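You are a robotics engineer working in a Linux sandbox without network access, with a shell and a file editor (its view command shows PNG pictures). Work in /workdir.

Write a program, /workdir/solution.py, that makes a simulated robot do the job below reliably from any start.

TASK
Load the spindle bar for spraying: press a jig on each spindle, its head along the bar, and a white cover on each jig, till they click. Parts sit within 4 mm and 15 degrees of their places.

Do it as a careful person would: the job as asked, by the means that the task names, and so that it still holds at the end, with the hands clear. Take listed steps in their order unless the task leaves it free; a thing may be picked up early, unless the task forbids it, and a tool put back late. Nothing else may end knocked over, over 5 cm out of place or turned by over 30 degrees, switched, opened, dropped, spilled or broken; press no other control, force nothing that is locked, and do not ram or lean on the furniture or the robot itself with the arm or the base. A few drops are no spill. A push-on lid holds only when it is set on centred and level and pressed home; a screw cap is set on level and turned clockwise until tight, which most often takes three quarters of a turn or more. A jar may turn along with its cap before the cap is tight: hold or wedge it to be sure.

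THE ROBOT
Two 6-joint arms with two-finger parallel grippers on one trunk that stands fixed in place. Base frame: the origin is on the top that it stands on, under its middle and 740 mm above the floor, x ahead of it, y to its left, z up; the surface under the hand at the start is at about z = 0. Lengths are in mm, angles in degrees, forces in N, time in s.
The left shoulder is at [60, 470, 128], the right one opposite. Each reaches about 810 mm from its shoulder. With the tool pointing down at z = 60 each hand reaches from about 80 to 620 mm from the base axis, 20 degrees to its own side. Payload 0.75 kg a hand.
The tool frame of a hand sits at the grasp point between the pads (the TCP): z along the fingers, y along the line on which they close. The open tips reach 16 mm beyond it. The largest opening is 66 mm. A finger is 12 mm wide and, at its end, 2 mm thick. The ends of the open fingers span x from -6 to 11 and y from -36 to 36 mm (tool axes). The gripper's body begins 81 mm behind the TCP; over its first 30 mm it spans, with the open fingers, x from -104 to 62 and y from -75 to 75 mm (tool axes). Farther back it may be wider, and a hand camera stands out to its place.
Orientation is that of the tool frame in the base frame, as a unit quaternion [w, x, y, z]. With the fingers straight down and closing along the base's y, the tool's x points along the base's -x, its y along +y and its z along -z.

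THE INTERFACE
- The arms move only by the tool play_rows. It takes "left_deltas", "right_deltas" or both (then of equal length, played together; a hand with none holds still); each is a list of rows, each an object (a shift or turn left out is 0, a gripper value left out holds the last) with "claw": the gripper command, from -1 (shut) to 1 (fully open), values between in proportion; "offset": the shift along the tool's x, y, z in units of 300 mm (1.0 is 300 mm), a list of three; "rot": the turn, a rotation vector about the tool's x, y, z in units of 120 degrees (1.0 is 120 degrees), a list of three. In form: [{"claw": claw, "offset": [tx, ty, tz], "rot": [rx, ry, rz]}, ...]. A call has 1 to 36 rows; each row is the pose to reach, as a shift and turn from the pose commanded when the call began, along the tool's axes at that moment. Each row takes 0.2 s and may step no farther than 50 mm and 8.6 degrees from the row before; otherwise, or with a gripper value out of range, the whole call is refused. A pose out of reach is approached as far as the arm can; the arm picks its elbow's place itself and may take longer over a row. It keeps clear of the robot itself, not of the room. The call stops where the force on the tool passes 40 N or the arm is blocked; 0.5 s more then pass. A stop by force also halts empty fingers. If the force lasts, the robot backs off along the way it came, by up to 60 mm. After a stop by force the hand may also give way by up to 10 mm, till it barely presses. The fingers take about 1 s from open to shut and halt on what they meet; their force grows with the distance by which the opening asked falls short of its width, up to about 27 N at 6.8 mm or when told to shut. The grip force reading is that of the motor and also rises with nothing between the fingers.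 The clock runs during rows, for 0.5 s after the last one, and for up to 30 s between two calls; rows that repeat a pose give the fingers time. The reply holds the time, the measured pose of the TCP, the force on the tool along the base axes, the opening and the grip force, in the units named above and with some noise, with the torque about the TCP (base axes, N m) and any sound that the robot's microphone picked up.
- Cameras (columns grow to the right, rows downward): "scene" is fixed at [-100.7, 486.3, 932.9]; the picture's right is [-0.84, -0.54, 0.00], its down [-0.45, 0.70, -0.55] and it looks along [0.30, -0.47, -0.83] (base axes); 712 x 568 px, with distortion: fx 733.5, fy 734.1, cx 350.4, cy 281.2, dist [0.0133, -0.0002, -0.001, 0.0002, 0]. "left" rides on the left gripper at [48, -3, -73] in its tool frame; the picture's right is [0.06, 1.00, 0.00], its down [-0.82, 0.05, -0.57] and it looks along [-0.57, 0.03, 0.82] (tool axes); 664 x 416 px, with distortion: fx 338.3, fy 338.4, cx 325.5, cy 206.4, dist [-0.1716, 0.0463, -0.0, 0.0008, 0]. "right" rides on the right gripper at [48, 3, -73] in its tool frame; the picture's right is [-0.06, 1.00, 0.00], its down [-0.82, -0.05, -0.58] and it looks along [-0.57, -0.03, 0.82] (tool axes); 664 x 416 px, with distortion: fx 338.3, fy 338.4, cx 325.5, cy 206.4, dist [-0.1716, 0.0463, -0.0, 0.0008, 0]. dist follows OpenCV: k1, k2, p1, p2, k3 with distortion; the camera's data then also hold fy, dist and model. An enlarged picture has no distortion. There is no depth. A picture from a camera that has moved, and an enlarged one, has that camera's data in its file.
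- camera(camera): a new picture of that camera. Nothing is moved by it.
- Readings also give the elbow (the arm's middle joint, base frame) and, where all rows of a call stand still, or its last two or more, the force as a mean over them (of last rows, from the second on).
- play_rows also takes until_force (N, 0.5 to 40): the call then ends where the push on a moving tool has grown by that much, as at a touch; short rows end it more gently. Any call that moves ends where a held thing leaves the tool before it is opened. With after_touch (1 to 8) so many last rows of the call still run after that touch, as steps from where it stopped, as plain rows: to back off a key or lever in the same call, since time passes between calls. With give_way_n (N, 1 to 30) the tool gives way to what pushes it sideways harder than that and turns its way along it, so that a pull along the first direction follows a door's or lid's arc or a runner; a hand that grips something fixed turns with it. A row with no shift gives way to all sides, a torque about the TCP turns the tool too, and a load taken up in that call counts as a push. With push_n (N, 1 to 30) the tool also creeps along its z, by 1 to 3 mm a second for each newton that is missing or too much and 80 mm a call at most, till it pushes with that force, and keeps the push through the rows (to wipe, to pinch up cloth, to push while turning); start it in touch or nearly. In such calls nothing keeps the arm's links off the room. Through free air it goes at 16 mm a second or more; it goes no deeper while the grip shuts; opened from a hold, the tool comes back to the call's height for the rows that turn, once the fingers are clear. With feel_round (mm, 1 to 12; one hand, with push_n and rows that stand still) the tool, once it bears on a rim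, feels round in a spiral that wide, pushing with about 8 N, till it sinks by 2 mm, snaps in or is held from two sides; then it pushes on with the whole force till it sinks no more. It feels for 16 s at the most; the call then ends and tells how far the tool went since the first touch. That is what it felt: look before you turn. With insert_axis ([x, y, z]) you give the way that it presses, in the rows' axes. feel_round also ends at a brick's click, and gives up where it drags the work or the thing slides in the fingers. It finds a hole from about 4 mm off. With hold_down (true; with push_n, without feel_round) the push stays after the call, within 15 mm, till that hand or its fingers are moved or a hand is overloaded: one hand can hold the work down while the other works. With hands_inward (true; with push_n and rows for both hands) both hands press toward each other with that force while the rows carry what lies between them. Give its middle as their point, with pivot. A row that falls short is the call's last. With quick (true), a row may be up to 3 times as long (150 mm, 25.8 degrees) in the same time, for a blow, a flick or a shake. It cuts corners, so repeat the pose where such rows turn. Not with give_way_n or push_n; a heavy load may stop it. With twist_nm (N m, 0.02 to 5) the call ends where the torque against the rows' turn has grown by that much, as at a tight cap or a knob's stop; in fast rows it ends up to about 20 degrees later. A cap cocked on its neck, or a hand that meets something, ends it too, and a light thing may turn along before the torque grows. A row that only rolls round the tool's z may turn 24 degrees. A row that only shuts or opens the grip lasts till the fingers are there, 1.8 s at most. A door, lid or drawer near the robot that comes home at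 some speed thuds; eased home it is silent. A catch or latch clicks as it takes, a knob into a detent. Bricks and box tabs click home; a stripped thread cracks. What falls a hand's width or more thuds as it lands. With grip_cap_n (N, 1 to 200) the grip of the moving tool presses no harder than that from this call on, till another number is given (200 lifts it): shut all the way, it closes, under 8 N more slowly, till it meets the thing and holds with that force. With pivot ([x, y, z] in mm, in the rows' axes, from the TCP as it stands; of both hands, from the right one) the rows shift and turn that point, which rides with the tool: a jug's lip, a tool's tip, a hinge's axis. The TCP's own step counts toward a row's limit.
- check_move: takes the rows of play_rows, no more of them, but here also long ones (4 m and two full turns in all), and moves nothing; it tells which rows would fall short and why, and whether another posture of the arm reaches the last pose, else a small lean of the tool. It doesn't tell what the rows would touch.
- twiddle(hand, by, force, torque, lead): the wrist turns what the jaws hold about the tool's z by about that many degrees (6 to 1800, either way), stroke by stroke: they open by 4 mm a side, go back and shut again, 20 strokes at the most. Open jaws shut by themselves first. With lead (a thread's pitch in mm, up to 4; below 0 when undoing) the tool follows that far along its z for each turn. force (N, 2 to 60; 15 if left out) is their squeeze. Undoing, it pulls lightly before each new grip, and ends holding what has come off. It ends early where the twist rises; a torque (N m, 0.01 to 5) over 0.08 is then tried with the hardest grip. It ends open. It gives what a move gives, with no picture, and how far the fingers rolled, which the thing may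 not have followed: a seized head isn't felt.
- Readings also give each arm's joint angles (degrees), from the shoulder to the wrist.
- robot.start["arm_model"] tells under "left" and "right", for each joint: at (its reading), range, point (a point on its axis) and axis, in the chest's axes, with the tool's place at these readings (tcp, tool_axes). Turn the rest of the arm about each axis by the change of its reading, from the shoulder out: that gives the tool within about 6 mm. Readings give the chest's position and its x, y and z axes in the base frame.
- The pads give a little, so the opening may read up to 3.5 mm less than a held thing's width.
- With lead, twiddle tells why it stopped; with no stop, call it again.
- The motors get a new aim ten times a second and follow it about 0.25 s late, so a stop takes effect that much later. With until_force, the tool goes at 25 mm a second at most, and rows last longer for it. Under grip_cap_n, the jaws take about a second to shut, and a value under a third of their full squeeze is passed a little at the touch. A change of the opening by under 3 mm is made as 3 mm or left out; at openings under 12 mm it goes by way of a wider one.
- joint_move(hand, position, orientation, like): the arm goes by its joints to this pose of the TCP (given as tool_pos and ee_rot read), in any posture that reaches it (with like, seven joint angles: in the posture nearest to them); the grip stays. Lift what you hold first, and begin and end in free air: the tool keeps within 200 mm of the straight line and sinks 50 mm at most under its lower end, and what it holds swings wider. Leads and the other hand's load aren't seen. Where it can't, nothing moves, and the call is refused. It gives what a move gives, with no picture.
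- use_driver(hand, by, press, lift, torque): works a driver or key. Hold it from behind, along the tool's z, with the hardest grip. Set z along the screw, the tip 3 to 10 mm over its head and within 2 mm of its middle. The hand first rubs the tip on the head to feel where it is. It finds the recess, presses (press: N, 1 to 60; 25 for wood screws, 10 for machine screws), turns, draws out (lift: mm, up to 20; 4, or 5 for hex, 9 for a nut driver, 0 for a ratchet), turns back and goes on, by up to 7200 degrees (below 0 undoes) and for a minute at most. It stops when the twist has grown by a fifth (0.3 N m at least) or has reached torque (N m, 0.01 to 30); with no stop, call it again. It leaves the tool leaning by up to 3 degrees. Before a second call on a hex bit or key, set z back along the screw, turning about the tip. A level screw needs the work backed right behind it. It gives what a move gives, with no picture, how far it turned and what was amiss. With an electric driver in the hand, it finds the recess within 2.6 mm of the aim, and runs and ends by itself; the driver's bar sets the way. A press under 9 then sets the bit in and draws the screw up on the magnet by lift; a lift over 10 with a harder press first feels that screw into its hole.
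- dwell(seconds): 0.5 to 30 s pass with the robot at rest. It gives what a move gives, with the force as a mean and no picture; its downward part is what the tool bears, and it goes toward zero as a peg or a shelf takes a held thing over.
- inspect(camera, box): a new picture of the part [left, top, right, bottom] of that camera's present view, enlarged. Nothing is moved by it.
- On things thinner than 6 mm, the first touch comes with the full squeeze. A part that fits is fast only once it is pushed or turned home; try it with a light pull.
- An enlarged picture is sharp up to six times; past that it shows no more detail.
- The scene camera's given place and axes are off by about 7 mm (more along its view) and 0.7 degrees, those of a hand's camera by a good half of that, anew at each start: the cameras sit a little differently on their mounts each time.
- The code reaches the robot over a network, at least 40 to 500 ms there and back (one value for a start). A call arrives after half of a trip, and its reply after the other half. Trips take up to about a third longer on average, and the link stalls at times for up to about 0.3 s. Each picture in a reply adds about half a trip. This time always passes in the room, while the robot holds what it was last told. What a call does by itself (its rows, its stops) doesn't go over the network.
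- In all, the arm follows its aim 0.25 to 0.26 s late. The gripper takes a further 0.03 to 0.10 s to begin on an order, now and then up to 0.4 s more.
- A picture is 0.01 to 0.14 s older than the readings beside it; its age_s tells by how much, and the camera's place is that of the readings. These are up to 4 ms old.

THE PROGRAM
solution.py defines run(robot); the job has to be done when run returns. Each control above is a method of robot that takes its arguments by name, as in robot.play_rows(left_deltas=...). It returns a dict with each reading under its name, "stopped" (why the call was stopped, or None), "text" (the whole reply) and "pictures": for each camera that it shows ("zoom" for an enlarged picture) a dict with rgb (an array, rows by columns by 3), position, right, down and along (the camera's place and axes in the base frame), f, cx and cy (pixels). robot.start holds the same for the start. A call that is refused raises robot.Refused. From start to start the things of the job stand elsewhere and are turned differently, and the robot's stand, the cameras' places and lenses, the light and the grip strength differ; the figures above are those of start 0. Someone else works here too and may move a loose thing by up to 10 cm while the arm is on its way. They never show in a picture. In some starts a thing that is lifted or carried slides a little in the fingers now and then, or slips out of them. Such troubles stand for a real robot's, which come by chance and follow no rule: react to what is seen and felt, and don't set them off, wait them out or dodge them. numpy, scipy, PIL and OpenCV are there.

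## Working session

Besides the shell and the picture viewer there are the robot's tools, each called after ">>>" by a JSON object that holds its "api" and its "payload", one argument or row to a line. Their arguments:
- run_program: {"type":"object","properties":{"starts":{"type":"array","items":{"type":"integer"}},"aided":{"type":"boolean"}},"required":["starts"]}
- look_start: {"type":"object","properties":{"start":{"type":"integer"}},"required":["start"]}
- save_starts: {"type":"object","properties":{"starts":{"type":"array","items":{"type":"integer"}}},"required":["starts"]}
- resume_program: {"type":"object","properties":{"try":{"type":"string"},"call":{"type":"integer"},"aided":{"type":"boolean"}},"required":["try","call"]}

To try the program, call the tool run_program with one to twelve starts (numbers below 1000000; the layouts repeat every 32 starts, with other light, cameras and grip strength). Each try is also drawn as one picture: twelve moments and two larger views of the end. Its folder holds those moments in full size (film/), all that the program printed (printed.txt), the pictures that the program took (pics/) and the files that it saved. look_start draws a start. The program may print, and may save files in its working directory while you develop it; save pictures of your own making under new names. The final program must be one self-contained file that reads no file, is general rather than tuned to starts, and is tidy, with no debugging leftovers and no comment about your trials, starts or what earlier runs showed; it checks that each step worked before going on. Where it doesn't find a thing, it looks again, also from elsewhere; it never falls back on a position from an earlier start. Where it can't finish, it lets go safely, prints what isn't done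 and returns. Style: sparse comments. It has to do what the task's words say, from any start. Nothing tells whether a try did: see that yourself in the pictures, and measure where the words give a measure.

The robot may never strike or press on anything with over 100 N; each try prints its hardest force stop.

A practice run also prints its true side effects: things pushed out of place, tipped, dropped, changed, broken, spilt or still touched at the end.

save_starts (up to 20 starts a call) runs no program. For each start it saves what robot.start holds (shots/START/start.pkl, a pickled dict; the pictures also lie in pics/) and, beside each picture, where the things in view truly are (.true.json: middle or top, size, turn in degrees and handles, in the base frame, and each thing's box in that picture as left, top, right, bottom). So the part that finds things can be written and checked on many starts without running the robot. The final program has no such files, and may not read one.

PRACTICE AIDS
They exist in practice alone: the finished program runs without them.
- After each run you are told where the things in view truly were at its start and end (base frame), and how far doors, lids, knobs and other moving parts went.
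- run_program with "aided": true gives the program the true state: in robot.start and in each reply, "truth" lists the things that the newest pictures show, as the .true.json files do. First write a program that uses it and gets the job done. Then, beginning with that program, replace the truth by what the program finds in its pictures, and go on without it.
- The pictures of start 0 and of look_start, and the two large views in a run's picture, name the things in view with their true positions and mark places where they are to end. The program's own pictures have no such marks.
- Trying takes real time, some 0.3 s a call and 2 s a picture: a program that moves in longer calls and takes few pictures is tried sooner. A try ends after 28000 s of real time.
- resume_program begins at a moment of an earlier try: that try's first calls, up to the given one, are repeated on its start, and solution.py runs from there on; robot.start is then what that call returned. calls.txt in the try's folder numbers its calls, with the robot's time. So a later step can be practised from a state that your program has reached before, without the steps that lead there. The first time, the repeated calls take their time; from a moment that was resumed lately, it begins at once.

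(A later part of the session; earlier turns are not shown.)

View /workdir/v/a.jpg

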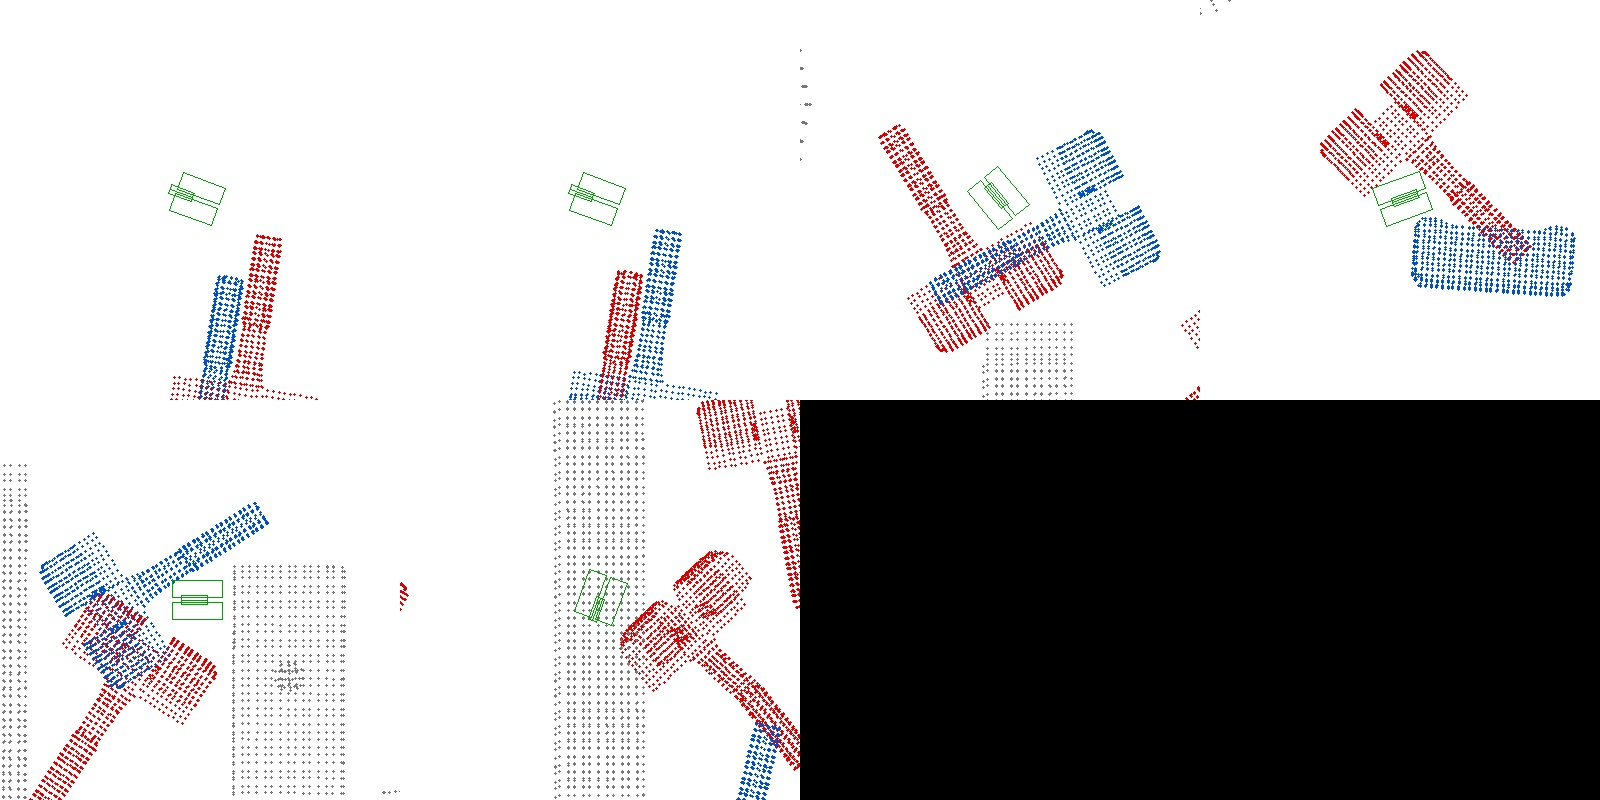

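```bash
cd /workdir && ls && wc -l src/*.py old/src_035/*.py && diff -r src old/src_035 | head -150
```

```text
build.py
cache
cal0.pkl
cal2.pkl
dev
exp
lg.sh
meas.py
mont.py
old
pickviews.py
pics
runs
sh.py
shots
solution.py
src
start0
t.py
v
   144 src/a_geom.py
   162 src/b_shapes.py
   150 src/c_view.py
   294 src/d_fit.py
   241 src/e_scene.py
   259 src/f_arm.py
   364 src/g_plan.py
   391 src/h_job.py
   144 old/src_035/a_geom.py
   162 old/src_035/b_shapes.py
   150 old/src_035/c_view.py
   294 old/src_035/d_fit.py
   236 old/src_035/e_scene.py
   259 old/src_035/f_arm.py
   328 old/src_035/g_plan.py
   391 old/src_035/h_job.py
  3969 total
diff -r src/e_scene.py old/src_035/e_scene.py
95,99d94
<     def reluctance(self, poses):
<         """Cost of tool poses that are like those that went wrong."""
<         gaps = (gap(poses, failed) for failed in self.failed)
<         return sum(2 * np.exp(-moved / 25) * (1 + 3 * np.exp(-turned / 20)) for moved, turned in gaps)
< 
diff -r src/g_plan.py old/src_035/g_plan.py
180c180,183
<         return costs + self.scene.reluctance(T @ self.grasps.poses)
---
>         for failed in self.scene.failed:
>             moved, turned = gap(T @ self.grasps.poses, failed)
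>             costs += 2 * np.exp(-moved / 25) * (1 + 3 * np.exp(-turned / 20))
>         return costs
311,349d313
< 
< 
< def crossings(part, other, ways):
<     """For each way: through how many of the other's points the part cuts at worst if it goes there."""
<     paths = ways[:, None, None] * np.arange(4, 34, 3)[:, None, None]
<     return (part.shape.distance(apply(inv(part.pose), other.points - paths)) < 1.2).sum(2).max(1)
< 
< 
< def spreading(scene, arms, part):
<     """For a part that is caught in another: a move that sets the shut fingers between them, so that opening slides them apart."""
<     near = [other for other in scene.loose if other is not part and norm(other.centre - part.centre) < 100]
<     other = next((other for other in near if crossings(part, other, WAYS_UP[:17]).min() > 4), None)
<     if other is None:
<         return None
<     contact = other.points[np.argsort(part.shape.distance(apply(inv(part.pose), other.points)))[:30]].mean(0)
<     frames = pose(spin(2, np.arange(0, 360, 10)), contact * [1, 1, 0])      # the part is to slide along their y
<     cuts = crossings(part, other, frames[:, :3, 1])
<     steps = grid(np.arange(-45, 46, 2), (3, 7, 11), (-25, 0, 25), (0, 180))
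<     hands = pose(spin(1, 180 + steps[:, 2]) @ spin(2, steps[:, 3]), steps[:, [0, 0, 1]] * [1, 0, 1]) @ shift(-FINGER_TIP)
< 
<     def play(points, sign):
<         """How far the fingers may go along y till they first touch these points, and till they bear on them."""
<         x, _, z = np.moveaxis(apply(inv(hands), points), -1, 0)
<         x0, x1, y1 = (np.interp(z, FINGER[:, 0], FINGER[:, k]) for k in (1, 2, 4))
<         return [np.partition(np.where((z < 16 + wider) & (x > x0 - wider) & (x < x1 + wider), sign * points[:, 1] - y1, 99), count)[:, count]
<                 for wider, count in ((2, 0), (-1.5, 3))]
< 
<     poses, costs = [], []
<     for k in np.argsort(cuts)[:6]:
<         (ahead, firm_ahead), (behind, firm_behind) = (play(apply(inv(frames[k]), one.points), sign) for one, sign in ((part, 1), (other, -1)))
<         free, stroke = ahead + behind, 66 - firm_ahead - firm_behind
<         poses.append(frames[k] @ pose(p=np.outer(ahead - behind, [0, 0.5, 0])) @ hands)
<         costs.append(np.where((free > 2) & (stroke > 25), cuts[k] / 4 + np.abs(steps[:, 0]) / 8 - stroke / 4 + np.maximum(0, 8 - free), np.inf))
<     poses, costs = np.vstack(poses), np.hstack(costs)
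<     costs = np.array([strain(arm, poses) + costs for arm in arms]) + scene.reluctance(poses)
<     cloud = scene.cloud(part, other)
<     index, cost = cheapest(costs, lambda _, k: crowding(poses[k], 54, cloud)[0], 100)
<     log('  spread', other.centre, np.sort(cuts)[:6], index, cost, index and gname(poses[index[1]]), index and poses[index[1]][:3, 1])  #dev
<     return index and Move(cost, arms[index[0]], part, Grasp(inv(part.pose) @ poses[index[1]], 0, 0, False))
```

```bash
cd /workdir && cat build.py && cat src/h_job.py
```

```text
import sys,glob,re
final='--final' in sys.argv; files=[a for a in sys.argv[1:] if not a.startswith('--')]
parts=[open(f).read() for f in sorted(glob.glob('/workdir/src/[a-y]_*.py'))]
if final: parts=[''.join(l for l in p.splitlines(True) if not l.rstrip().endswith('#dev')) for p in parts]
parts+=[open(f).read() for f in files]
open('/workdir/solution.py','w').write(''.join(parts))
print(sum(p.count('\n') for p in parts),'lines')


# ---------------------------------------------------------------- the job

JIG.entry, COVER.entry = PIN_TOP - SEAT_HEIGHT, 100 + 15.8 - COVER_HEIGHT     # where, over its place, a part first meets
# Ways in which a part may turn and slide between the pads.
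SLIPS = np.array([pose(spin(1, turn) @ spin(0, roll), (slide, 0, 10)) @ shift(0, 0, -10)
                  for turn, roll in [(0, 0), (0, -15), (0, 15)] + [(sign * turn, 0) for turn in range(15, 91, 15) for sign in (-1, 1)]
                  for slide in (0, -8, 8)])
# Offsets to try, along the bar and toward its front. A part that sits up is pushed to the back, so the front comes first.
TRIES = np.array([(0, 0.7), (0, 2.5), (2.5, 1.5), (-2.5, 1.5), (0, -1), (0, 4.5), (4, 3.5), (-4, 3.5), (3, -1.5), (-3, -1.5)])


class Lost(Trouble):
    """Things aren't where they were seen."""


class Job:
    def __init__(self, robot):
        self.scene = Scene()
        self.arms = [Arm(robot, side, self.scene) for side in SIDES]
        self.random = np.random.default_rng(0)
        self.in_doubt = True        # whether things may lie otherwise than the scene has them
        self.touched = False        # whether anything has been handled since the last survey

    def tour(self, scatter):
        """Pictures of the whole table."""
        views = []
        for arm in self.arms:
            arm.park()
        for arm in self.arms:
            for q in SURVEY:
                q = np.clip(q + self.random.normal(0, scatter * np.array([5, 2, 3, 5, 4, 12])), *EASY_LIMITS.T)
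                with contextlib.suppress(NoWay):
                    arm.travel(q if arm.side == "left" else q * MIRROR, 66, needed=False)
                    views.append(arm.look())
            arm.park()
            views.append(arm.look())
        return views

    def survey(self):
        first = self.scene.bar is None
        views = self.tour(0 if first else 1)
        if first:
            calibrate([arm.model for arm in self.arms], views)
        self.scene.read(views)
        if first:
            level = self.scene.level()
            for arm in self.arms:
                arm.model.level = level
                arm.model.set_errors(arm.model.errors)
        for part in self.scene.loose:
            part.lay()
        self.in_doubt = self.touched = False
        log('SURVEY', len(views), ' '.join(f"{p.shape.name[0]}{p.centre.round().astype(int).tolist() if p.pin is None else p.pin}{p.score:.2f}" for p in self.scene.parts))  #dev

    def examine(self, move, opening):
        """Looks at the part from aside and from the way in. Returns whether the move still fits it."""
        arm, part = move.arm, move.part
        T = part.pose @ move.grasp.pose
        views = []
        rolls = sorted((-90, 90, -55, 55), key=lambda roll: abs(arm.model.solve(T)[5] - roll) - 3 * abs(roll))
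        for back, roll in itertools.product((STANDOFF + 35, STANDOFF + 10), rolls):
            with contextlib.suppress(NoWay):
                arm.travel(arm.model.solve(T @ pose(spin(2, roll), (0, 0, -back))), 66, needed=False)
                views.append(arm.look())
                break
        arm.travel(arm.model.solve(T @ shift(0, 0, -STANDOFF)), opening)
        views.append(arm.look())
        both = refit(part.shape, part.pose, views)[0]
        # The last view shares its errors with the grasp, so it has the last word.
        found, score = fit(part.shape, both, views[-1:], CLOSE, (4, 2.5))
        moved = part.shape.displacement(part.pose, found)
        log(' examine', len(views), diff(part.pose, both), diff(both, found), round(score, 2)); [shot(v, [(part.shape, T)], tag='pre') for v, T in zip(views[::-1], (found, both))]  #dev
        if score < (SURE if moved < 8 else PLAIN):
            raise Lost(f"a {part.shape.name} isn't where it was")
        part.pose, part.score = found, max(score, part.score)
        return moved < 8

    def approach(self, arm, T):
        """Brings the fingertips exactly to T; they may just touch something there."""
        self.touched = True
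        arm.reach(T, until_force=25)
        arm.settle(T)
        if arm.bears:
            log('  bears', diff(T, arm.tool), arm.force)  #dev
            if norm(apply(arm.tool, FINGER_TIP) - apply(T, FINGER_TIP)) > 3:
                raise Trouble("the fingers have met something")
            arm.reach(raised(arm.tool, 0.5), learn=False)

    def straddle(self, move):
        """Lines the open fingers up just before the part, then goes in."""
        x, _, z = (apply(inv(move.grasp.pose), move.part.shape.points) - FINGER_TIP).T
        for back in (np.clip(3 - z[np.abs(x) < 8].min(), 10, 30), 0):
            self.approach(move.arm, move.part.pose @ move.grasp.pose @ shift(0, 0, -back))

    def pick_up(self, move):
        arm, part = move.arm, move.part
        self.straddle(move)
        T = part.pose @ move.grasp.pose; before = diff(T, arm.tool), arm.force  #dev
        arm.grip(0)
        log(' grasp', *before, 'opening', arm.opening, move.grasp.width, diff(T, arm.tool), arm.force)  #dev
        if abs(arm.opening - move.grasp.width) > 4:
            raise Lost(f"the fingers didn't close on a {part.shape.name} as planned")
        arm.held = part, inv(arm.tool) @ part.pose
        arm.leave()
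        self.check_hold(arm)

    def nudge(self, move):
        arm, part = move.arm, move.part
        self.straddle(move)
        arm.grip(move.grasp.centred.width + 1)
        log(' nudged', diff(part.pose @ move.grasp.pose, arm.tool), arm.force, arm.opening)  #dev
        part.pose, part.moves = arm.tool @ inv(move.grasp.centred.pose), part.moves + 1
        part.lay()
        arm.back_out()

    def check_hold(self, arm):
        """Finds the held part in a new picture, which it returns."""
        part, in_hand = arm.held
        view = arm.look()
        if arm.opening < 5:
            raise Lost(f"a {part.shape.name} has left the fingers")
        found, score = fit(part.shape, view.tool @ in_hand, [view], CLOSE)
        first = score  #dev
        if score < PLAIN:
            other, other_score = best_fit(part.shape, view.tool @ SLIPS @ in_hand, [view])
            if other_score > score + 0.12:
                found, score = other, other_score
        log(' in hand', diff(view.tool @ in_hand, found), round(first, 2), round(score, 2), arm.opening); shot(view, [(part.shape, found)], tag='held')  #dev
        if score > LIKELY:
            arm.held = part, inv(view.tool) @ found
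        if score < SURE:
            raise Trouble(f"it isn't clear how a {part.shape.name} lies in the fingers")
        return view

    def deliver(self, arm, move=None):
        """Brings the held part to its goal, which is chosen anew if the part lies otherwise in the hand than planned."""
        part = arm.held[0]

        def as_planned():
            return move is not None and part.shape.displacement(arm.held[1], inv(move.grasp.pose)) < 7

        for _ in range(4):
            if not as_planned():
                part.pose = arm.tool @ arm.held[1]
                move = next_move(self.scene, self.arms)
                if move.part is None:
                    return self.set_aside(arm)
                log(' REPLAN', move.pin if move.rest is None else (move.rest[:2, 3], move.goal[2, :3]), round(move.cost, 1))  #dev
            arm.travel(arm.model.solve(raised(move.goal, LIFT + 5) @ inv(arm.held[1])))
            self.check_hold(arm)
            if as_planned():
                break
        if move.pin is None:
            self.put_down(move)
        else:
            self.mount(move)

    def put_down(self, move):
        arm, part = move.arm, move.part
        # Where the hand would meet the table, it is turned as planned and the part a little otherwise.
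        poses = blend(move.goal @ inv(arm.held[1]), move.goal @ inv(move.grasp.pose), np.linspace(0, 1, 6))
        heights = apply(poses @ arm.held[1], part.shape.points)[..., 2].min(1)
        poses[:, 2, 3] += heights[0] - heights
        drops = np.maximum(0, 1 - table_clearance(poses, arm.opening))
        best = np.argmin(drops + np.linspace(0, 1.5, 6) - 5 * np.minimum(0, room(arm.model.solve(poses))))
        T = raised(poses[best], drops[best])
        for up in (10, 0):
            arm.reach(raised(T, up))
            arm.settle(raised(T, up), tries=2)
        log(' down', diff(T, arm.tool), arm.force, round(table_clearance(arm.tool, arm.opening), 1), round(apply(arm.tool @ arm.held[1], part.shape.points)[:, 2].min(), 1))  #dev
        arm.held, part.pose, part.moves = None, move.rest, part.moves + 1
        width = arm.opening
        # The fingers part in steps, so that a tipped part sinks back on the lower one.
        for wider in (7, 16, 26) if abs(T[2, 1]) > 0.4 or gap(move.goal, move.rest)[1] > 5 else (WIDE,):
            arm.grip(width + wider)
            if table_clearance(T, width + wider) < 0.5:
                arm.reach(raised(T, 0.5 - table_clearance(T, width + wider)), learn=False)
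        arm.leave()

    def aim(self, move):
        """The goal as a picture from right above it shows it."""
        arm = move.arm
        view = self.check_hold(arm)
        if move.part.shape is COVER:
            return move.goal
        view.hide(apply(view.tool @ arm.held[1], JIG.points[JIG.points[:, 2] < 40]))
        T = self.scene.bar @ shift(PINS[move.pin], 0, 0)
        found, score = fit(SPINDLE, T, [view], (0.1, 0.1, 0.1, 1.5, 1.5, 0.5), (4, 2.5))
        log(' target', diff(T, found)[:3], round(score, 2))  #dev
        return shift((found - T)[:3, 3] * [1, 1, 0] * (score > 0.5)) @ move.goal

    def thread(self, move):
        """Lowers the held part over what it goes on; where it sits up on that or slides off it, it tries round about."""
        arm, entry, bar = move.arm, move.part.shape.entry, self.scene.bar
        for along, forth in TRIES:
            arm.reach(raised(move.goal, entry + 10) @ inv(arm.held[1]))
            goal = shift(bar[:3, :2] @ [along, -forth * np.sign(bar[0, 1])]) @ self.aim(move)
            T = goal @ inv(arm.held[1])
            arm.reach(raised(T, entry + 5))
            arm.settle(raised(T, entry + 5), point=arm.held[1][:3, 3])
            state(arm, goal, 'above')  #dev
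            for height in (entry + 1, entry - 3, entry - 11):
                arm.reach(raised(T, height), learn=height > entry)
            state(arm, goal, 'in')  #dev
            x, y, z = (arm.tool @ arm.held[1] - goal)[:3, 3]
            if z < entry - 6.5 and (move.part.shape is COVER or np.hypot(x, y) < 3.2):
                return T
        arm.reach(raised(T, LIFT))
        raise Trouble(f"a {move.part.shape.name} doesn't go on")

    @staticmethod
    def push(arm, point, most):
        """Pushes straight down on a point, harder and harder, till it clicks."""
        command, start = arm.command, arm.tool[2, 3]
        for force in range(4, most + 1, 4):
            if arm.clicked or arm.force[2] > most - 2 or arm.tool[2, 3] < start - 9:
                break
            if arm.play([command + arm.lead_for(-force * UP, point)] * 3):
                break
            log('   F', force, arm.force, round(arm.tool[2, 3] - start, 1))  #dev
        arm.anchor()

    def mount(self, move):
        arm, part = move.arm, move.part
        T = self.thread(move)
        arm.heard -= {"snap", "click"}
        for height in (10, 3, 0):
            if arm.glide(raised(T, height), learn=False):
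                break
        state(arm, move.goal, 'down')  #dev
        self.push(arm, (arm.tool @ arm.held[1])[:3, 3], 32)
        state(arm, move.goal, 'pushed')  #dev
        opening = crowding(arm.tool, arm.opening, self.scene.cloud(part), False)[1]
        arm.held, part.pose, part.pin = None, move.goal, move.pin
        part.home, part.pressed, part.was_home = arm.clicked, False, False
        arm.grip(opening + 2)
        arm.reach(arm.tool @ shift(0, 0, -STANDOFF), learn=False)
        self.check_seat(arm, part)

    def check_seat(self, arm, part):
        """A part is home if it has clicked, or if it had before and is still just in its place."""
        view = arm.look()
        found, score = best_fit(part.shape, [part.pose @ shift(x, 0, 0) for x in (0, -6, 6)], [view], (3, 3, 20, 2, 2, 6))
        log(' seat', arm.clicked, diff(part.pose, found), round(score, 2)); shot(view, [(part.shape, found)], tag='after')  #dev
        miss = part.shape.displacement(part.pose, found) if score > SURE else np.inf
        part.home = arm.clicked or (part.was_home and miss < 4)
        if not part.home and miss > 9:
            raise Lost(f"a {part.shape.name} isn't on as it should be")
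        if part.shape is JIG and score > PLAIN:
            self.scene.note_turn(part, found)

    def press_home(self, part):
        """Presses on a part's crown with the fingertips."""
        part.pressed = True
        crown = apply(part.pose, [0, 0, part.shape.high[2]])
        yaw = rotvec(self.scene.bar[:3, :3])[2]
        poses, cloud = pressing(crown, (yaw - 90, yaw + 90), range(-40, 41, 10)), self.scene.cloud(part)
        costs = np.array([strain(arm, poses) + angle_between(poses[:, :3, 2], -UP) / 20 for arm in self.arms])
        index, _ = cheapest(costs, lambda _, k: crowding(poses[k], 22, cloud)[0], 40)
        if index is None:
            raise NoWay(f"no way to press a {part.shape.name}")
        arm, T = self.use(self.arms[index[0]]), poses[index[1]]
        log('PRESS', arm.side, part.shape.name, part.pin, gname(inv(part.pose) @ T))  #dev
        arm.travel(arm.model.solve(raised(T, 40)), 32)
        self.approach(arm, raised(T, 10))
        arm.heard -= {"snap", "click"}
        arm.glide(T, learn=False)
        self.push(arm, crown, 32)
        part.home = arm.clicked
        arm.reach(raised(T, 40), learn=False)
        self.check_seat(arm, part)

    def use(self, arm):
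        for other in self.arms:
            if other is not arm:
                other.park()
        return arm

    def carry_out(self, move):
        arm, part = self.use(move.arm), move.part
        T = part.pose @ move.grasp.pose
        opening = crowding(T, move.grasp.width, self.scene.cloud(part))[1]
        log('MOVE', arm.side, part.shape.name, part.centre, move.pin if move.rest is None else (move.rest[:2, 3], 'NUDGE' if move.goal is None else move.goal[2, :3]), round(move.cost, 1), gname(move.grasp.pose), opening, arm.reply['clock'])  #dev
        try:
            if self.examine(move, opening):
                (self.nudge if move.goal is None else self.pick_up)(move)
        except Trouble:
            self.scene.failed.append(T)
            raise
        if arm.held:
            self.deliver(arm, move)

    def set_aside(self, arm):
        """Puts the held part down on free table, whichever way up it is."""
        part, in_hand = arm.held
        cloud = self.scene.cloud(part)
        leans = pose(spin(1, range(135, 226, 15)))
        leans[:, 2, 3] = 1.5 - np.minimum(apply(leans @ in_hand, part.shape.points)[..., 2].min(1), table_clearance(leans, arm.opening + WIDE))
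        poses = (SPOTS[:, None] @ leans).reshape(-1, 4, 4)
        space = cKDTree(cloud[:, :2]).query(apply(poses @ in_hand, part.shape.centre)[:, :2], distance_upper_bound=100)[0]
        costs = strain(arm, poses) + poses[:, 2, 3] / 10 - np.minimum(space, 100) / 5
        index, _ = cheapest(costs, lambda k: crowding(poses[k], arm.opening, cloud, False)[0], 300)
        if index is None:
            raise NoWay(f"no room to put a {part.shape.name} down")
        log('ASIDE', poses[index][:3, 3], poses[index][:3, 2])  #dev
        arm.travel(arm.model.solve(raised(poses[index], LIFT)))
        arm.glide(poses[index], learn=False, until_force=12)
        part.pose, arm.held, self.in_doubt = arm.tool @ in_hand, None, True
        arm.back_out()

    def listen(self, arm):
        """A thud tells that something has fallen, a pop that something near the hand has come off."""
        if "pop" in arm.heard:
            for part in self.scene.mounted:
                if norm(part.centre - arm.tool[:3, 3]) < 250 and part is self.scene.topmost(part.pin):
                    part.home, part.pressed, part.was_home = False, False, part.home or part.was_home
        self.in_doubt |= bool(arm.heard & {"pop", "thud"})
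        arm.heard.clear()

    def step(self):
        """Does the next thing. Returns whether there was one."""
        for arm in self.arms:
            self.listen(arm)
            if arm.held:
                self.deliver(arm)
                return True
        if self.in_doubt:
            self.survey()
        for part in self.scene.mounted:
            if not part.home and part is self.scene.topmost(part.pin):
                if not part.pressed:
                    self.press_home(part)
                    return True
                part.pin = None     # it won't click as it sits, so it is put on anew
        move = next_move(self.scene, self.arms)
        if move.part is not None:
            self.carry_out(move)
        return move.part is not None

    def free_hands(self, keep):
        """Takes the hands out into free air. What they hold is put down unless they keep it."""
        for arm in self.arms:
            if arm.held:
                arm.grip(0)
                if arm.opening < 5:
                    arm.held, self.in_doubt = None, True
            with contextlib.suppress(Trouble):
                arm.back_out()
            if arm.held and not keep:
                with contextlib.suppress(Trouble):
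                    self.set_aside(arm)

    def missing(self):
        """What isn't done."""
        done = {(part.shape, part.pin) for part in self.scene.mounted if part.home or self.scene.topmost(part.pin).home}
        return [f"{shape.name} on spindle {pin + 1}" for pin in range(6) for shape in (JIG, COVER) if (shape, pin) not in done]

    def work(self):
        troubles = idle = 0     # since the last step that worked
        for _ in range(120):
            try:
                if self.step():
                    troubles = idle = 0
                    continue
                idle += 1
                if idle > 3 or not (self.touched or self.missing()):
                    return
                self.in_doubt = True
            except Trouble as trouble:
                print("Trouble:", trouble)
                log('TROUBLE', type(trouble).__name__, trouble)  #dev
                troubles += 1
                if troubles > 9:
                    return
                self.in_doubt |= not isinstance(trouble, NoWay) or troubles % 3 == 0
                self.free_hands(keep=troubles % 3 > 0)


def run(robot):
    job = Job(robot)
    try:
        job.work()
    finally:
        job.free_hands(keep=False)
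        for arm in job.arms:
            with contextlib.suppress(Trouble):
                arm.park()
    missing = job.missing()
    print("Not done: " + ", ".join(missing) if missing else "All six jigs and covers are home.")
```

```bash
cd /workdir && cat src/g_plan.py
```

```text
# ---------------------------------------------------------------- grasps and rests

# A tool pose in a part's axes, the width between the fingers there, and whether the part can be mounted so.
# A nudge is a grasp that is off centre or askew: the closing fingers draw the part into the grasp called centred.
Grasp = collections.namedtuple("Grasp", "pose width cost mounts centred", defaults=[None])


class Grasps:
    def __init__(self, rows):
        self.rows = list(rows)
        self.poses, self.widths, self.costs, self.mounts = (np.array([row[k] for row in self.rows]) for k in range(4))
        self.nudges = np.array([row.centred is not None for row in self.rows])

    def above_table(self, T, slack=0.0):
        """Which grasps of a part at T keep the hand off the table."""
        good = np.zeros(len(self.poses), bool)
        for width in np.unique(self.widths):
            good[self.widths == width] = table_clearance(T @ self.poses[self.widths == width], width + slack) > 1.2
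        return good


def grasp_rows(shape, point, frame, lean, depth, width, cost, mounts, nudges=False):
    """Both ways round, the hand leans in over a point of the part with its fingertips by depth beyond it."""
    beyond = (depth - 6 * abs(np.sin(np.radians(lean)))) / np.cos(np.radians(lean))
    for flip in spin(2, [0, 180]):
        hand = pose(spin(1, lean) @ flip) @ shift([0, 0, beyond] - FINGER_TIP)
        T = pose(frame, point) @ hand
        # Seen end on, a cover doesn't tell how it lies in the fingers.
        end_on = ramp(abs(T[0, :3] @ SIGHT), 0.8, 0.94) if shape is COVER else 0
        if end_on == 1 or clearance(T, width + 8, shape.points[::2]) < 2.5:
            continue
        grasp = Grasp(T, width, cost + 4 * end_on + 2 * (shape is JIG and T[2, 0] > 0.3 and T[2, 3] < 60), mounts)
        yield grasp
        for sign, (aside, yaw) in itertools.product((-1, 1), [(10, 0), (min(20, 28 - width / 2), 0), (0, 20), (0, 38)] * nudges):
            T = pose(frame, point) @ pose(spin(2, sign * yaw), (0, sign * aside, 0)) @ hand
            span = next((span for span in range(int(width), 59, 2) if clearance(T, span + 4, shape.points[::2]) > 2), None)
            if span:
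                yield Grasp(T, span, abs(lean) / 30 + yaw / 20, False, grasp)


def jig_grasps():
    """Across the socket from any side, across the neck, and across the head from above."""
    sideways = np.array([[0, 1, 0], [0, 0, -1], [-1, 0, 0]], float)
    for height, roll, lean, depth in itertools.product((12, 19, 26, 32), range(0, 360, 15), (-45, -30, -15, 0, 15, 27, 35, 42), (5, 9)):
        cost = abs(height - 26) / 8 + 2 * abs(np.sin(np.radians(roll))) + (depth < 9) / 2
        yield from grasp_rows(JIG, (0, 0, height), spin(2, roll) @ sideways, lean, depth, 12, cost, True, (height, roll % 180, depth) == (26, 0, 5))
    for roll, lean in itertools.product((0, 180), (-30, -15, 0, 10)):
        yield from grasp_rows(JIG, (0, 3.2, 51), spin(2, roll) @ sideways, lean, 7, 10.5, 3, True)
    for x, lean in itertools.product((-17, 17), range(-45, 46, 15)):
        yield from grasp_rows(JIG, (x, 0, 86), spin(1, 180), lean, 8, 20, 2 + abs(lean) / 30, True)


def cover_grasps():
    """Across the walls from the crown or the open side; and from the walls' edges to the crown, the deeper the better."""
    edgewise = [(90, 1, 10.5, 28.8, 0), (70, -1.2, 3, 33.2, 2), (90, 1, 5, 29, 4), (90, 0, -5.5, 29, 30)]
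    for x, lean in itertools.product((0, -12, 12, -26, 26), range(-60, 61, 15)):
        cost, ear = abs(x) / 8 + abs(lean) / 30, 2.6 * (abs(x) > 20)
        for depth, extra in ((9, 0), (4, 1)) if not ear else ():
            yield from grasp_rows(COVER, (x, 0, 2), spin(1, 180), lean, depth, 24.2, cost + extra, abs(lean) < 50, x == 0)
            yield from grasp_rows(COVER, (x, 0, -4), np.eye(3), lean, depth, 24.2, cost + extra, False, x == 0)
        for sign, (roll, z, depth, width, extra) in itertools.product((-1, 1), edgewise):
            frame = spin(0, sign * roll) @ spin(1, 180)
            yield from grasp_rows(COVER, (x, 0, z - ear / 2), frame, lean, depth, width + ear, cost + extra + ear, False, x == 0 and extra > 2)


def pressing(point, yaws, leans):
    """Tool poses that set the fingertips on a point from above."""
    return np.array([pose(spin(2, yaw) @ spin(1, 180 + lean), point) @ shift([5 * np.sign(lean), 0, 0] - FINGER_TIP)
                     for yaw in yaws for lean in leans])


JIG.grasps, COVER.grasps = Grasps(jig_grasps()), Grasps(cover_grasps())


def tipped(shape, rest, a, b, angle):
    """A rest turned about the line from a to b on the table; let go there, the part falls back."""
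    T = shift(*a, 0) @ pose(rot(angle * unit([*np.subtract(b, a), 0]))) @ shift(-a[0], -a[1], 0) @ rest
    return [raised(T, -apply(T, shape.points)[:, 2].min()), rest]


# Ways to put a part on the table: its pose when it is let go, and the pose that it then takes.
FACE_DOWN, FACE_UP = pose(spin(0, 87), (0, 50, 6.4)), pose(spin(0, -90), (0, -50, 10.5))
JIG.rests = np.array([[FACE_DOWN] * 2, [FACE_UP] * 2] + [
    tipped(JIG, rest, (s * x, 50), (s * 31, -35), -s * angle)
    for angle in (30, 55) for rest, x in ((FACE_DOWN, 0), (FACE_UP, 31)) for s in (-1, 1)])
JIG.rest_costs = [0, 0] + [5] * 4 + [9] * 4
STANDING, ON_CROWN = shift(0, 0, 15.8), pose(spin(0, 180), (0, 0, 15.5))
LYING, ON_END = pose(spin(0, [-90, 90]), (0, 0, 12.1)), pose(spin(1, [-90, 90]), (0, 0, 36.1))
COVER.rests = np.array([[rest] * 2 for rest in (STANDING, *LYING, *ON_END, ON_CROWN)])
COVER.rest_costs = [0, 0, 0, 0, 0, 20]
SPOTS = (pose(p=grid(np.arange(120, 361, 40), np.arange(-360, 401, 40), [0]))[:, None] @ pose(spin(2, np.arange(0, 360, 30)))).reshape(-1, 4, 4)
SHARED_SPOT = np.array([240.0, 0, 0])


# ---------------------------------------------------------------- planning

EASY_LIMITS = LIMITS + [[4, -4], [2, -4], [10, -3], [6, -6], [4, -4], [6, -6]]


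class Move:
    """An arm takes a part and lets it go at goal: on a spindle, or on the table, where it comes to rest. A nudge has no goal."""

    def __init__(self, cost, arm=None, part=None, grasp=None, goal=None, pin=None, rest=None):
        self.cost, self.arm, self.part, self.grasp = cost, arm, part, grasp
        self.goal, self.pin, self.rest = goal, pin, rest


def strain(arm, poses):
    """Cost of an arm's way in to these tool poses and up from them; infinite where it can't go."""
    q = arm.model.solve(np.array([poses, poses @ shift(0, 0, -STANDOFF), raised(poses, LIFT)]))
    spare = room(q, EASY_LIMITS).min(0)
    return np.where((spare > 0) & (np.ptp(q, axis=0).max(-1) < 40), 10 / (np.abs(spare) + 5), np.inf)


@functools.lru_cache(maxsize=None)
def spot_strains(arm, shape, rest):
    """The grasps that can mount a part from this rest, and their costs at each spot."""
    T, grasps = shape.rests[rest, 1], shape.grasps
    good = np.flatnonzero(grasps.mounts & grasps.above_table(T, WIDE))
    costs = [strain(arm, SPOTS @ T @ grasps.poses[grasp]) + grasps.costs[grasp] for grasp in good]
    return good, np.reshape(costs, (len(good), len(SPOTS))).astype(np.float32)


def crowding(T, width, cloud, picking=True):
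    """Cost of how close the hand passes things on its way in to T and up from it, and the opening to have there."""
    options = [(np.inf, width + NARROW)]
    cloud = cloud[norm(cloud - apply(T, [0, 0, -120]), axis=1) < 215]
    for opening, extra in ((width + NARROW, 2.5), (width + WIDE, 0)):
        if picking and table_clearance(T, opening) < 1.2:
            break
        least = 8.0
        for leg in [(T @ shift(0, 0, -back), opening) for back in (0, 15, 30, STANDOFF)] + [(raised(T, up), width) for up in (LIFT / 2, LIFT)]:
            least = min(least, clearance(*leg, cloud, limit=8.0))
            if least < -1.5:
                return min(options)
        options.append((extra + (8 - least) / 1.5 + 4 * max(0, 2 - least), opening))
    return min(options)


class Planner:
    """Finds moves for the loose parts of one shape; if an arm holds one, for that part as it is held."""

    def __init__(self, scene, arms, shape):
        self.scene, self.arms, self.shape, self.grasps = scene, arms, shape, shape.grasps
        self.parts = [part for part in scene.of(shape) if part.pin is None]
        self.holder = next((arm for arm in arms if arm.held and arm.held[0].shape is shape), None)
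        if self.holder:
            part, in_hand = self.holder.held
            self.parts = [part]
            mounts = shape is JIG or (abs(in_hand[1, 1]) > 0.9 and in_hand[2, 2] < -0.5)
            self.grasps = Grasps(self.grasps.rows + [Grasp(inv(in_hand), self.holder.opening, np.inf, mounts)])
        self.to_come = scene.jigs_to_come()
        self.clouds = {part: scene.cloud(part) for part in self.parts}
        self.goals = [(pin, scene.place(shape, pin) @ turn) for pin in scene.open_pins(shape) for turn in HALF_TURNS]
        self.pins = [pin for pin, _ in self.goals]
        self.mounting = np.array([[np.where(self.grasps.mounts & self.grasps.above_table(goal), strain(arm, goal @ self.grasps.poses), np.inf)
                                   for _, goal in self.goals] for arm in arms]).reshape(len(arms), len(self.goals), len(self.grasps.poses))
        self.known = {}

    def crowding(self, part, T, grasp, picking=True, later=False):
        """With later, also the jigs that are still to be mounted are in the way."""
        if self.holder and T is part.pose:
            return 0.0
        key = part, T.tobytes(), grasp, picking, later
            cloud = np.vstack([self.clouds[part], self.to_come]) if later else self.clouds[part]
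            self.known[key] = crowding(T @ self.grasps.poses[grasp], self.grasps.widths[grasp], cloud, picking)[0]

    def picking(self, part, T, nudges=False):
        """Cost of each grasp, or each nudge, for each arm, apart from crowding."""
        costs = np.full((len(self.arms), len(self.grasps.poses)), np.inf)
        if self.holder and T is part.pose:
            costs[self.arms.index(self.holder), -1] = 0
            return costs
        good = self.grasps.above_table(T, NARROW) & (self.grasps.nudges == nudges)
        costs[:, good] = [strain(arm, T @ self.grasps.poses[good]) + self.grasps.costs[good] for arm in self.arms]
        return costs + self.scene.reluctance(T @ self.grasps.poses)

    def best_pick(self, part, T=None, later=False):
        T = part.pose if T is None else T
        return cheapest(self.picking(part, T), lambda _, grasp: self.crowding(part, T, grasp, later=later), 600)

    def hemmed_in(self):
        """For loose parts near the bar: the open spindles on which a jig would make them hard to take."""
        found = {}
        seats = {pin: self.scene.place(JIG, pin) for pin in self.scene.open_pins(JIG)}
        for part in self.parts:
            if seats and not self.holder and self.scene.behind_bar(part.centre) > -200:
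                column = np.vstack([part.points[::3] + up * UP for up in range(0, 140, 10)])
                pins = {pin for pin, seat in seats.items() if JIG.distance(apply(inv(seat), column)).min() < 6}
                index, cost = self.best_pick(part)
                if cost > 12:
                    pins |= {pin for pin, seat in seats.items() if norm(seat[:2, 3] - part.centre[:2]) < 140}
                elif self.best_pick(part, later=True)[1] > cost + 3:
                    T, width = part.pose @ self.grasps.poses[index[1]], self.grasps.widths[index[1]]
                    pins |= {pin for pin, seat in seats.items() if crowding(T, width, apply(seat, JIG.points))[0] > 4}
                if pins:
                    found[part] = np.isin(range(6), list(pins))
        return found

    def touches(self, part, T):
        """Whether the part at T would meet another loose one."""
        return any(self.shape.distance(apply(inv(T), other.points)).min() < 1.2 for other in self.scene.parts
                   if other is not part and other.pin is None and norm(other.centre - T[:3, 3]) < 200)

    def risk(self, part):
        """Cost of taking a part that lies under another one, or whose pose is in doubt."""
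        buried = not self.holder and any(self.touches(part, raised(part.pose, up)) for up in (7, 14, 25))
        return 8.0 * buried + 60 * max(0, 0.48 - part.score)

    def direct(self, part, T, pin_costs, later=False):
        """The best move that takes a part from T onto a spindle."""
        costs = self.picking(part, T)[:, None] + self.mounting + pin_costs[self.pins, None]
        costs[:, [self.touches(part, goal) for _, goal in self.goals]] = np.inf
        index, cost = cheapest(costs, lambda _, goal, grasp: self.crowding(part, T, grasp, True, later)
                               + self.crowding(part, self.goals[goal][1], grasp, False, later), 3000)
        if index is None:
            return Move(np.inf)
        pin, goal = self.goals[index[1]]
        return Move(cost, self.arms[index[0]], part, self.grasps.rows[index[2]], goal, pin)

    def staged(self, part, pin_costs):
        """The best move that puts a part down where it is easier to take onto a spindle."""
        picks = self.picking(part, part.pose)
        limit = self.best_pick(part)[1] + 8
        for grasp in np.flatnonzero(picks.min(0) < limit):
            picks[:, grasp] += self.crowding(part, part.pose, grasp)
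        picks[picks >= limit] = np.inf
        cloud = self.clouds[part]
        things = cKDTree(cloud[cloud[:, 2] < 60, :2])
        best = Move(np.inf)
        for k, (release, rest) in enumerate(self.shape.rests):
            usable = np.where(self.grasps.above_table(raised(release, 2.5 * bool(self.holder))), picks, np.inf)
            options = [np.unravel_index(flat, picks.shape) for flat in np.argsort(usable, axis=None)[:16] if np.isfinite(usable.flat[flat])]
            if not options or usable.min() + 5 + self.shape.rest_costs[k] > best.cost:
                continue
            footprints = apply(SPOTS @ rest, self.shape.points[::len(self.shape.points) // 25])[..., :2]
            free = things.query(footprints, distance_upper_bound=30)[0].min(1) > 20
            spots = SPOTS[free]
            onward = detour = 25 + pin_costs[self.pins].min(initial=99) + norm(spots[:, :3, 3] - SHARED_SPOT, axis=1) / 25
            for arm, mounting in zip(self.arms, (self.mounting + pin_costs[self.pins, None]).min(1, initial=np.inf)):
                good, costs = spot_strains(arm, self.shape, k)
                onward = np.minimum(onward, (costs[:, free] + mounting[good, None]).min(0, initial=np.inf))
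            costs = np.array([picks[arm, grasp] + strain(self.arms[arm], spots @ release @ self.grasps.poses[grasp]) for arm, grasp in options])
            costs += onward + norm(spots[:, :3, 3] - part.centre, axis=1) / 300 + 5 + 3 * part.moves + self.shape.rest_costs[k]

            @functools.lru_cache(maxsize=None)
            def hindrance(spot):
                return max(0, min(detour[spot], self.direct(part, spots[spot] @ rest, pin_costs, self.shape is COVER).cost) - onward[spot])

            def extra(option, spot):
                close = self.crowding(part, spots[spot] @ release, options[option][1], False)
                return close if np.isinf(close) else close + hindrance(spot)

            index, cost = cheapest(np.where(costs < best.cost, costs, np.inf), extra, 150)
            if cost < best.cost:
                arm, grasp = options[index[0]]
                best = Move(cost, self.arms[arm], part, self.grasps.rows[grasp], spots[index[1]] @ release, rest=spots[index[1]] @ rest)
        return best

    def nudged(self, part):
        """The best move that only draws a part along the table, to where it is easier to take."""
        def drawn(grasp):
            return part.pose @ self.grasps.poses[grasp] @ inv(self.grasps.rows[grasp].centred.pose)

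        @functools.lru_cache(maxsize=None)
        def onward(key):
            T = np.reshape(key, (4, 4))
            level = np.abs(T[2] - part.pose[2]) @ [20, 20, 20, 1] < 3
            return self.best_pick(part, T)[1] if level and self.shape.distance(apply(inv(T), self.clouds[part])).min() > 0 else np.inf

        def extra(_, grasp):
            close = self.crowding(part, part.pose, grasp)
            return close if np.isinf(close) else close + onward(tuple(drawn(grasp).round(3).flat))

        index, cost = cheapest(self.picking(part, part.pose, True), extra, 600)
        if index is None:
            return Move(np.inf)
        return Move(cost + 10 + 3 * part.moves, self.arms[index[0]], part, self.grasps.rows[index[1]], rest=drawn(index[1]))

    def pin_costs(self):
        """Spindles that many parts can reach are kept for later."""
        parts = [part for part in self.scene.of(self.shape) if part.pin is None and not (self.holder and part in self.parts)]
        demand = np.zeros(6)
        for part in parts:
            reachable = np.isfinite(self.picking(part, part.pose)[:, None] + self.mounting).any((0, 2))
            demand[list(itertools.compress(self.pins, reachable))] += 1
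        return 0.7 * (demand - demand[demand > 0].min(initial=6)).clip(0)

    def best_move(self, parts, mount, hemmed):
        """The best move of any of these parts; without mount they are only put down elsewhere."""
        moves, shared = [Move(np.inf)], self.pin_costs()
        pin_costs = {part: shared + 60 * sum(pins for other, pins in hemmed.items() if other is not part) for part in parts}

        def offer(part, move):
            move.cost += self.risk(part)
            moves.append(move)

        for part in parts if mount else []:
            offer(part, self.direct(part, part.pose, pin_costs[part]))
        for part in parts:
            picking = self.best_pick(part)[1]
            if min(move.cost for move in moves) > picking + self.risk(part) + 8:
                offer(part, self.staged(part, shared if part in hemmed else pin_costs[part]))
            if min(move.cost for move in moves) > 15 + self.risk(part) and picking > 11:
                offer(part, self.nudged(part))
        return min(moves, key=lambda move: move.cost)


def crossings(part, other, ways):
    """For each way: through how many of the other's points the part cuts at worst if it goes there."""
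    paths = ways[:, None, None] * np.arange(4, 34, 3)[:, None, None]
    return (part.shape.distance(apply(inv(part.pose), other.points - paths)) < 1.2).sum(2).max(1)


def spreading(scene, arms, part):
    """For a part that is caught in another: a move that sets the shut fingers between them, so that opening slides them apart."""
    near = [other for other in scene.loose if other is not part and norm(other.centre - part.centre) < 100]
    other = next((other for other in near if crossings(part, other, WAYS_UP[:17]).min() > 4), None)
    if other is None:
        return None
    contact = other.points[np.argsort(part.shape.distance(apply(inv(part.pose), other.points)))[:30]].mean(0)
    frames = pose(spin(2, np.arange(0, 360, 10)), contact * [1, 1, 0])      # the part is to slide along their y
    cuts = crossings(part, other, frames[:, :3, 1])
    steps = grid(np.arange(-45, 46, 2), (3, 7, 11), (-25, 0, 25), (0, 180))
    hands = pose(spin(1, 180 + steps[:, 2]) @ spin(2, steps[:, 3]), steps[:, [0, 0, 1]] * [1, 0, 1]) @ shift(-FINGER_TIP)

    def play(points, sign):
        """How far the fingers may go along y till they first touch these points, and till they bear on them."""
        x, _, z = np.moveaxis(apply(inv(hands), points), -1, 0)
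        x0, x1, y1 = (np.interp(z, FINGER[:, 0], FINGER[:, k]) for k in (1, 2, 4))
        return [np.partition(np.where((z < 16 + wider) & (x > x0 - wider) & (x < x1 + wider), sign * points[:, 1] - y1, 99), count)[:, count]
                for wider, count in ((2, 0), (-1.5, 3))]

    poses, costs = [], []
    for k in np.argsort(cuts)[:6]:
        (ahead, firm_ahead), (behind, firm_behind) = (play(apply(inv(frames[k]), one.points), sign) for one, sign in ((part, 1), (other, -1)))
        free, stroke = ahead + behind, 66 - firm_ahead - firm_behind
        poses.append(frames[k] @ pose(p=np.outer(ahead - behind, [0, 0.5, 0])) @ hands)
        costs.append(np.where((free > 2) & (stroke > 25), cuts[k] / 4 + np.abs(steps[:, 0]) / 8 - stroke / 4 + np.maximum(0, 8 - free), np.inf))
    poses, costs = np.vstack(poses), np.hstack(costs)
    costs = np.array([strain(arm, poses) + costs for arm in arms]) + scene.reluctance(poses)
    cloud = scene.cloud(part, other)
    index, cost = cheapest(costs, lambda _, k: crowding(poses[k], 54, cloud)[0], 100)
    log('  spread', other.centre, np.sort(cuts)[:6], index, cost, index and gname(poses[index[1]]), index and poses[index[1]][:3, 1])  #dev
    return index and Move(cost, arms[index[0]], part, Grasp(inv(part.pose) @ poses[index[1]], 0, 0, False))


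def next_move(scene, arms):
    """Jigs come before covers; a cover is only moved early if it is in the way, or if the jigs would hem it in."""
    jigs, covers = Planner(scene, arms, JIG), Planner(scene, arms, COVER)
    if covers.holder or not jigs.goals:
        return covers.best_move(covers.parts, not jigs.goals, {})
    hemmed = {**jigs.hemmed_in(), **covers.hemmed_in()}
    move = jigs.best_move(jigs.parts, True, hemmed)
    if move.cost > 12 and not jigs.holder:
        awkward = [jig for jig in jigs.parts if jigs.best_pick(jig)[1] > 6]
        early = [cover for cover in covers.parts if cover in hemmed
                 or (not cover.moves and any(norm(cover.centre - jig.centre) < 110 for jig in awkward))]
        move = min(move, covers.best_move(early, False, {}), key=lambda option: option.cost)
    return move
```

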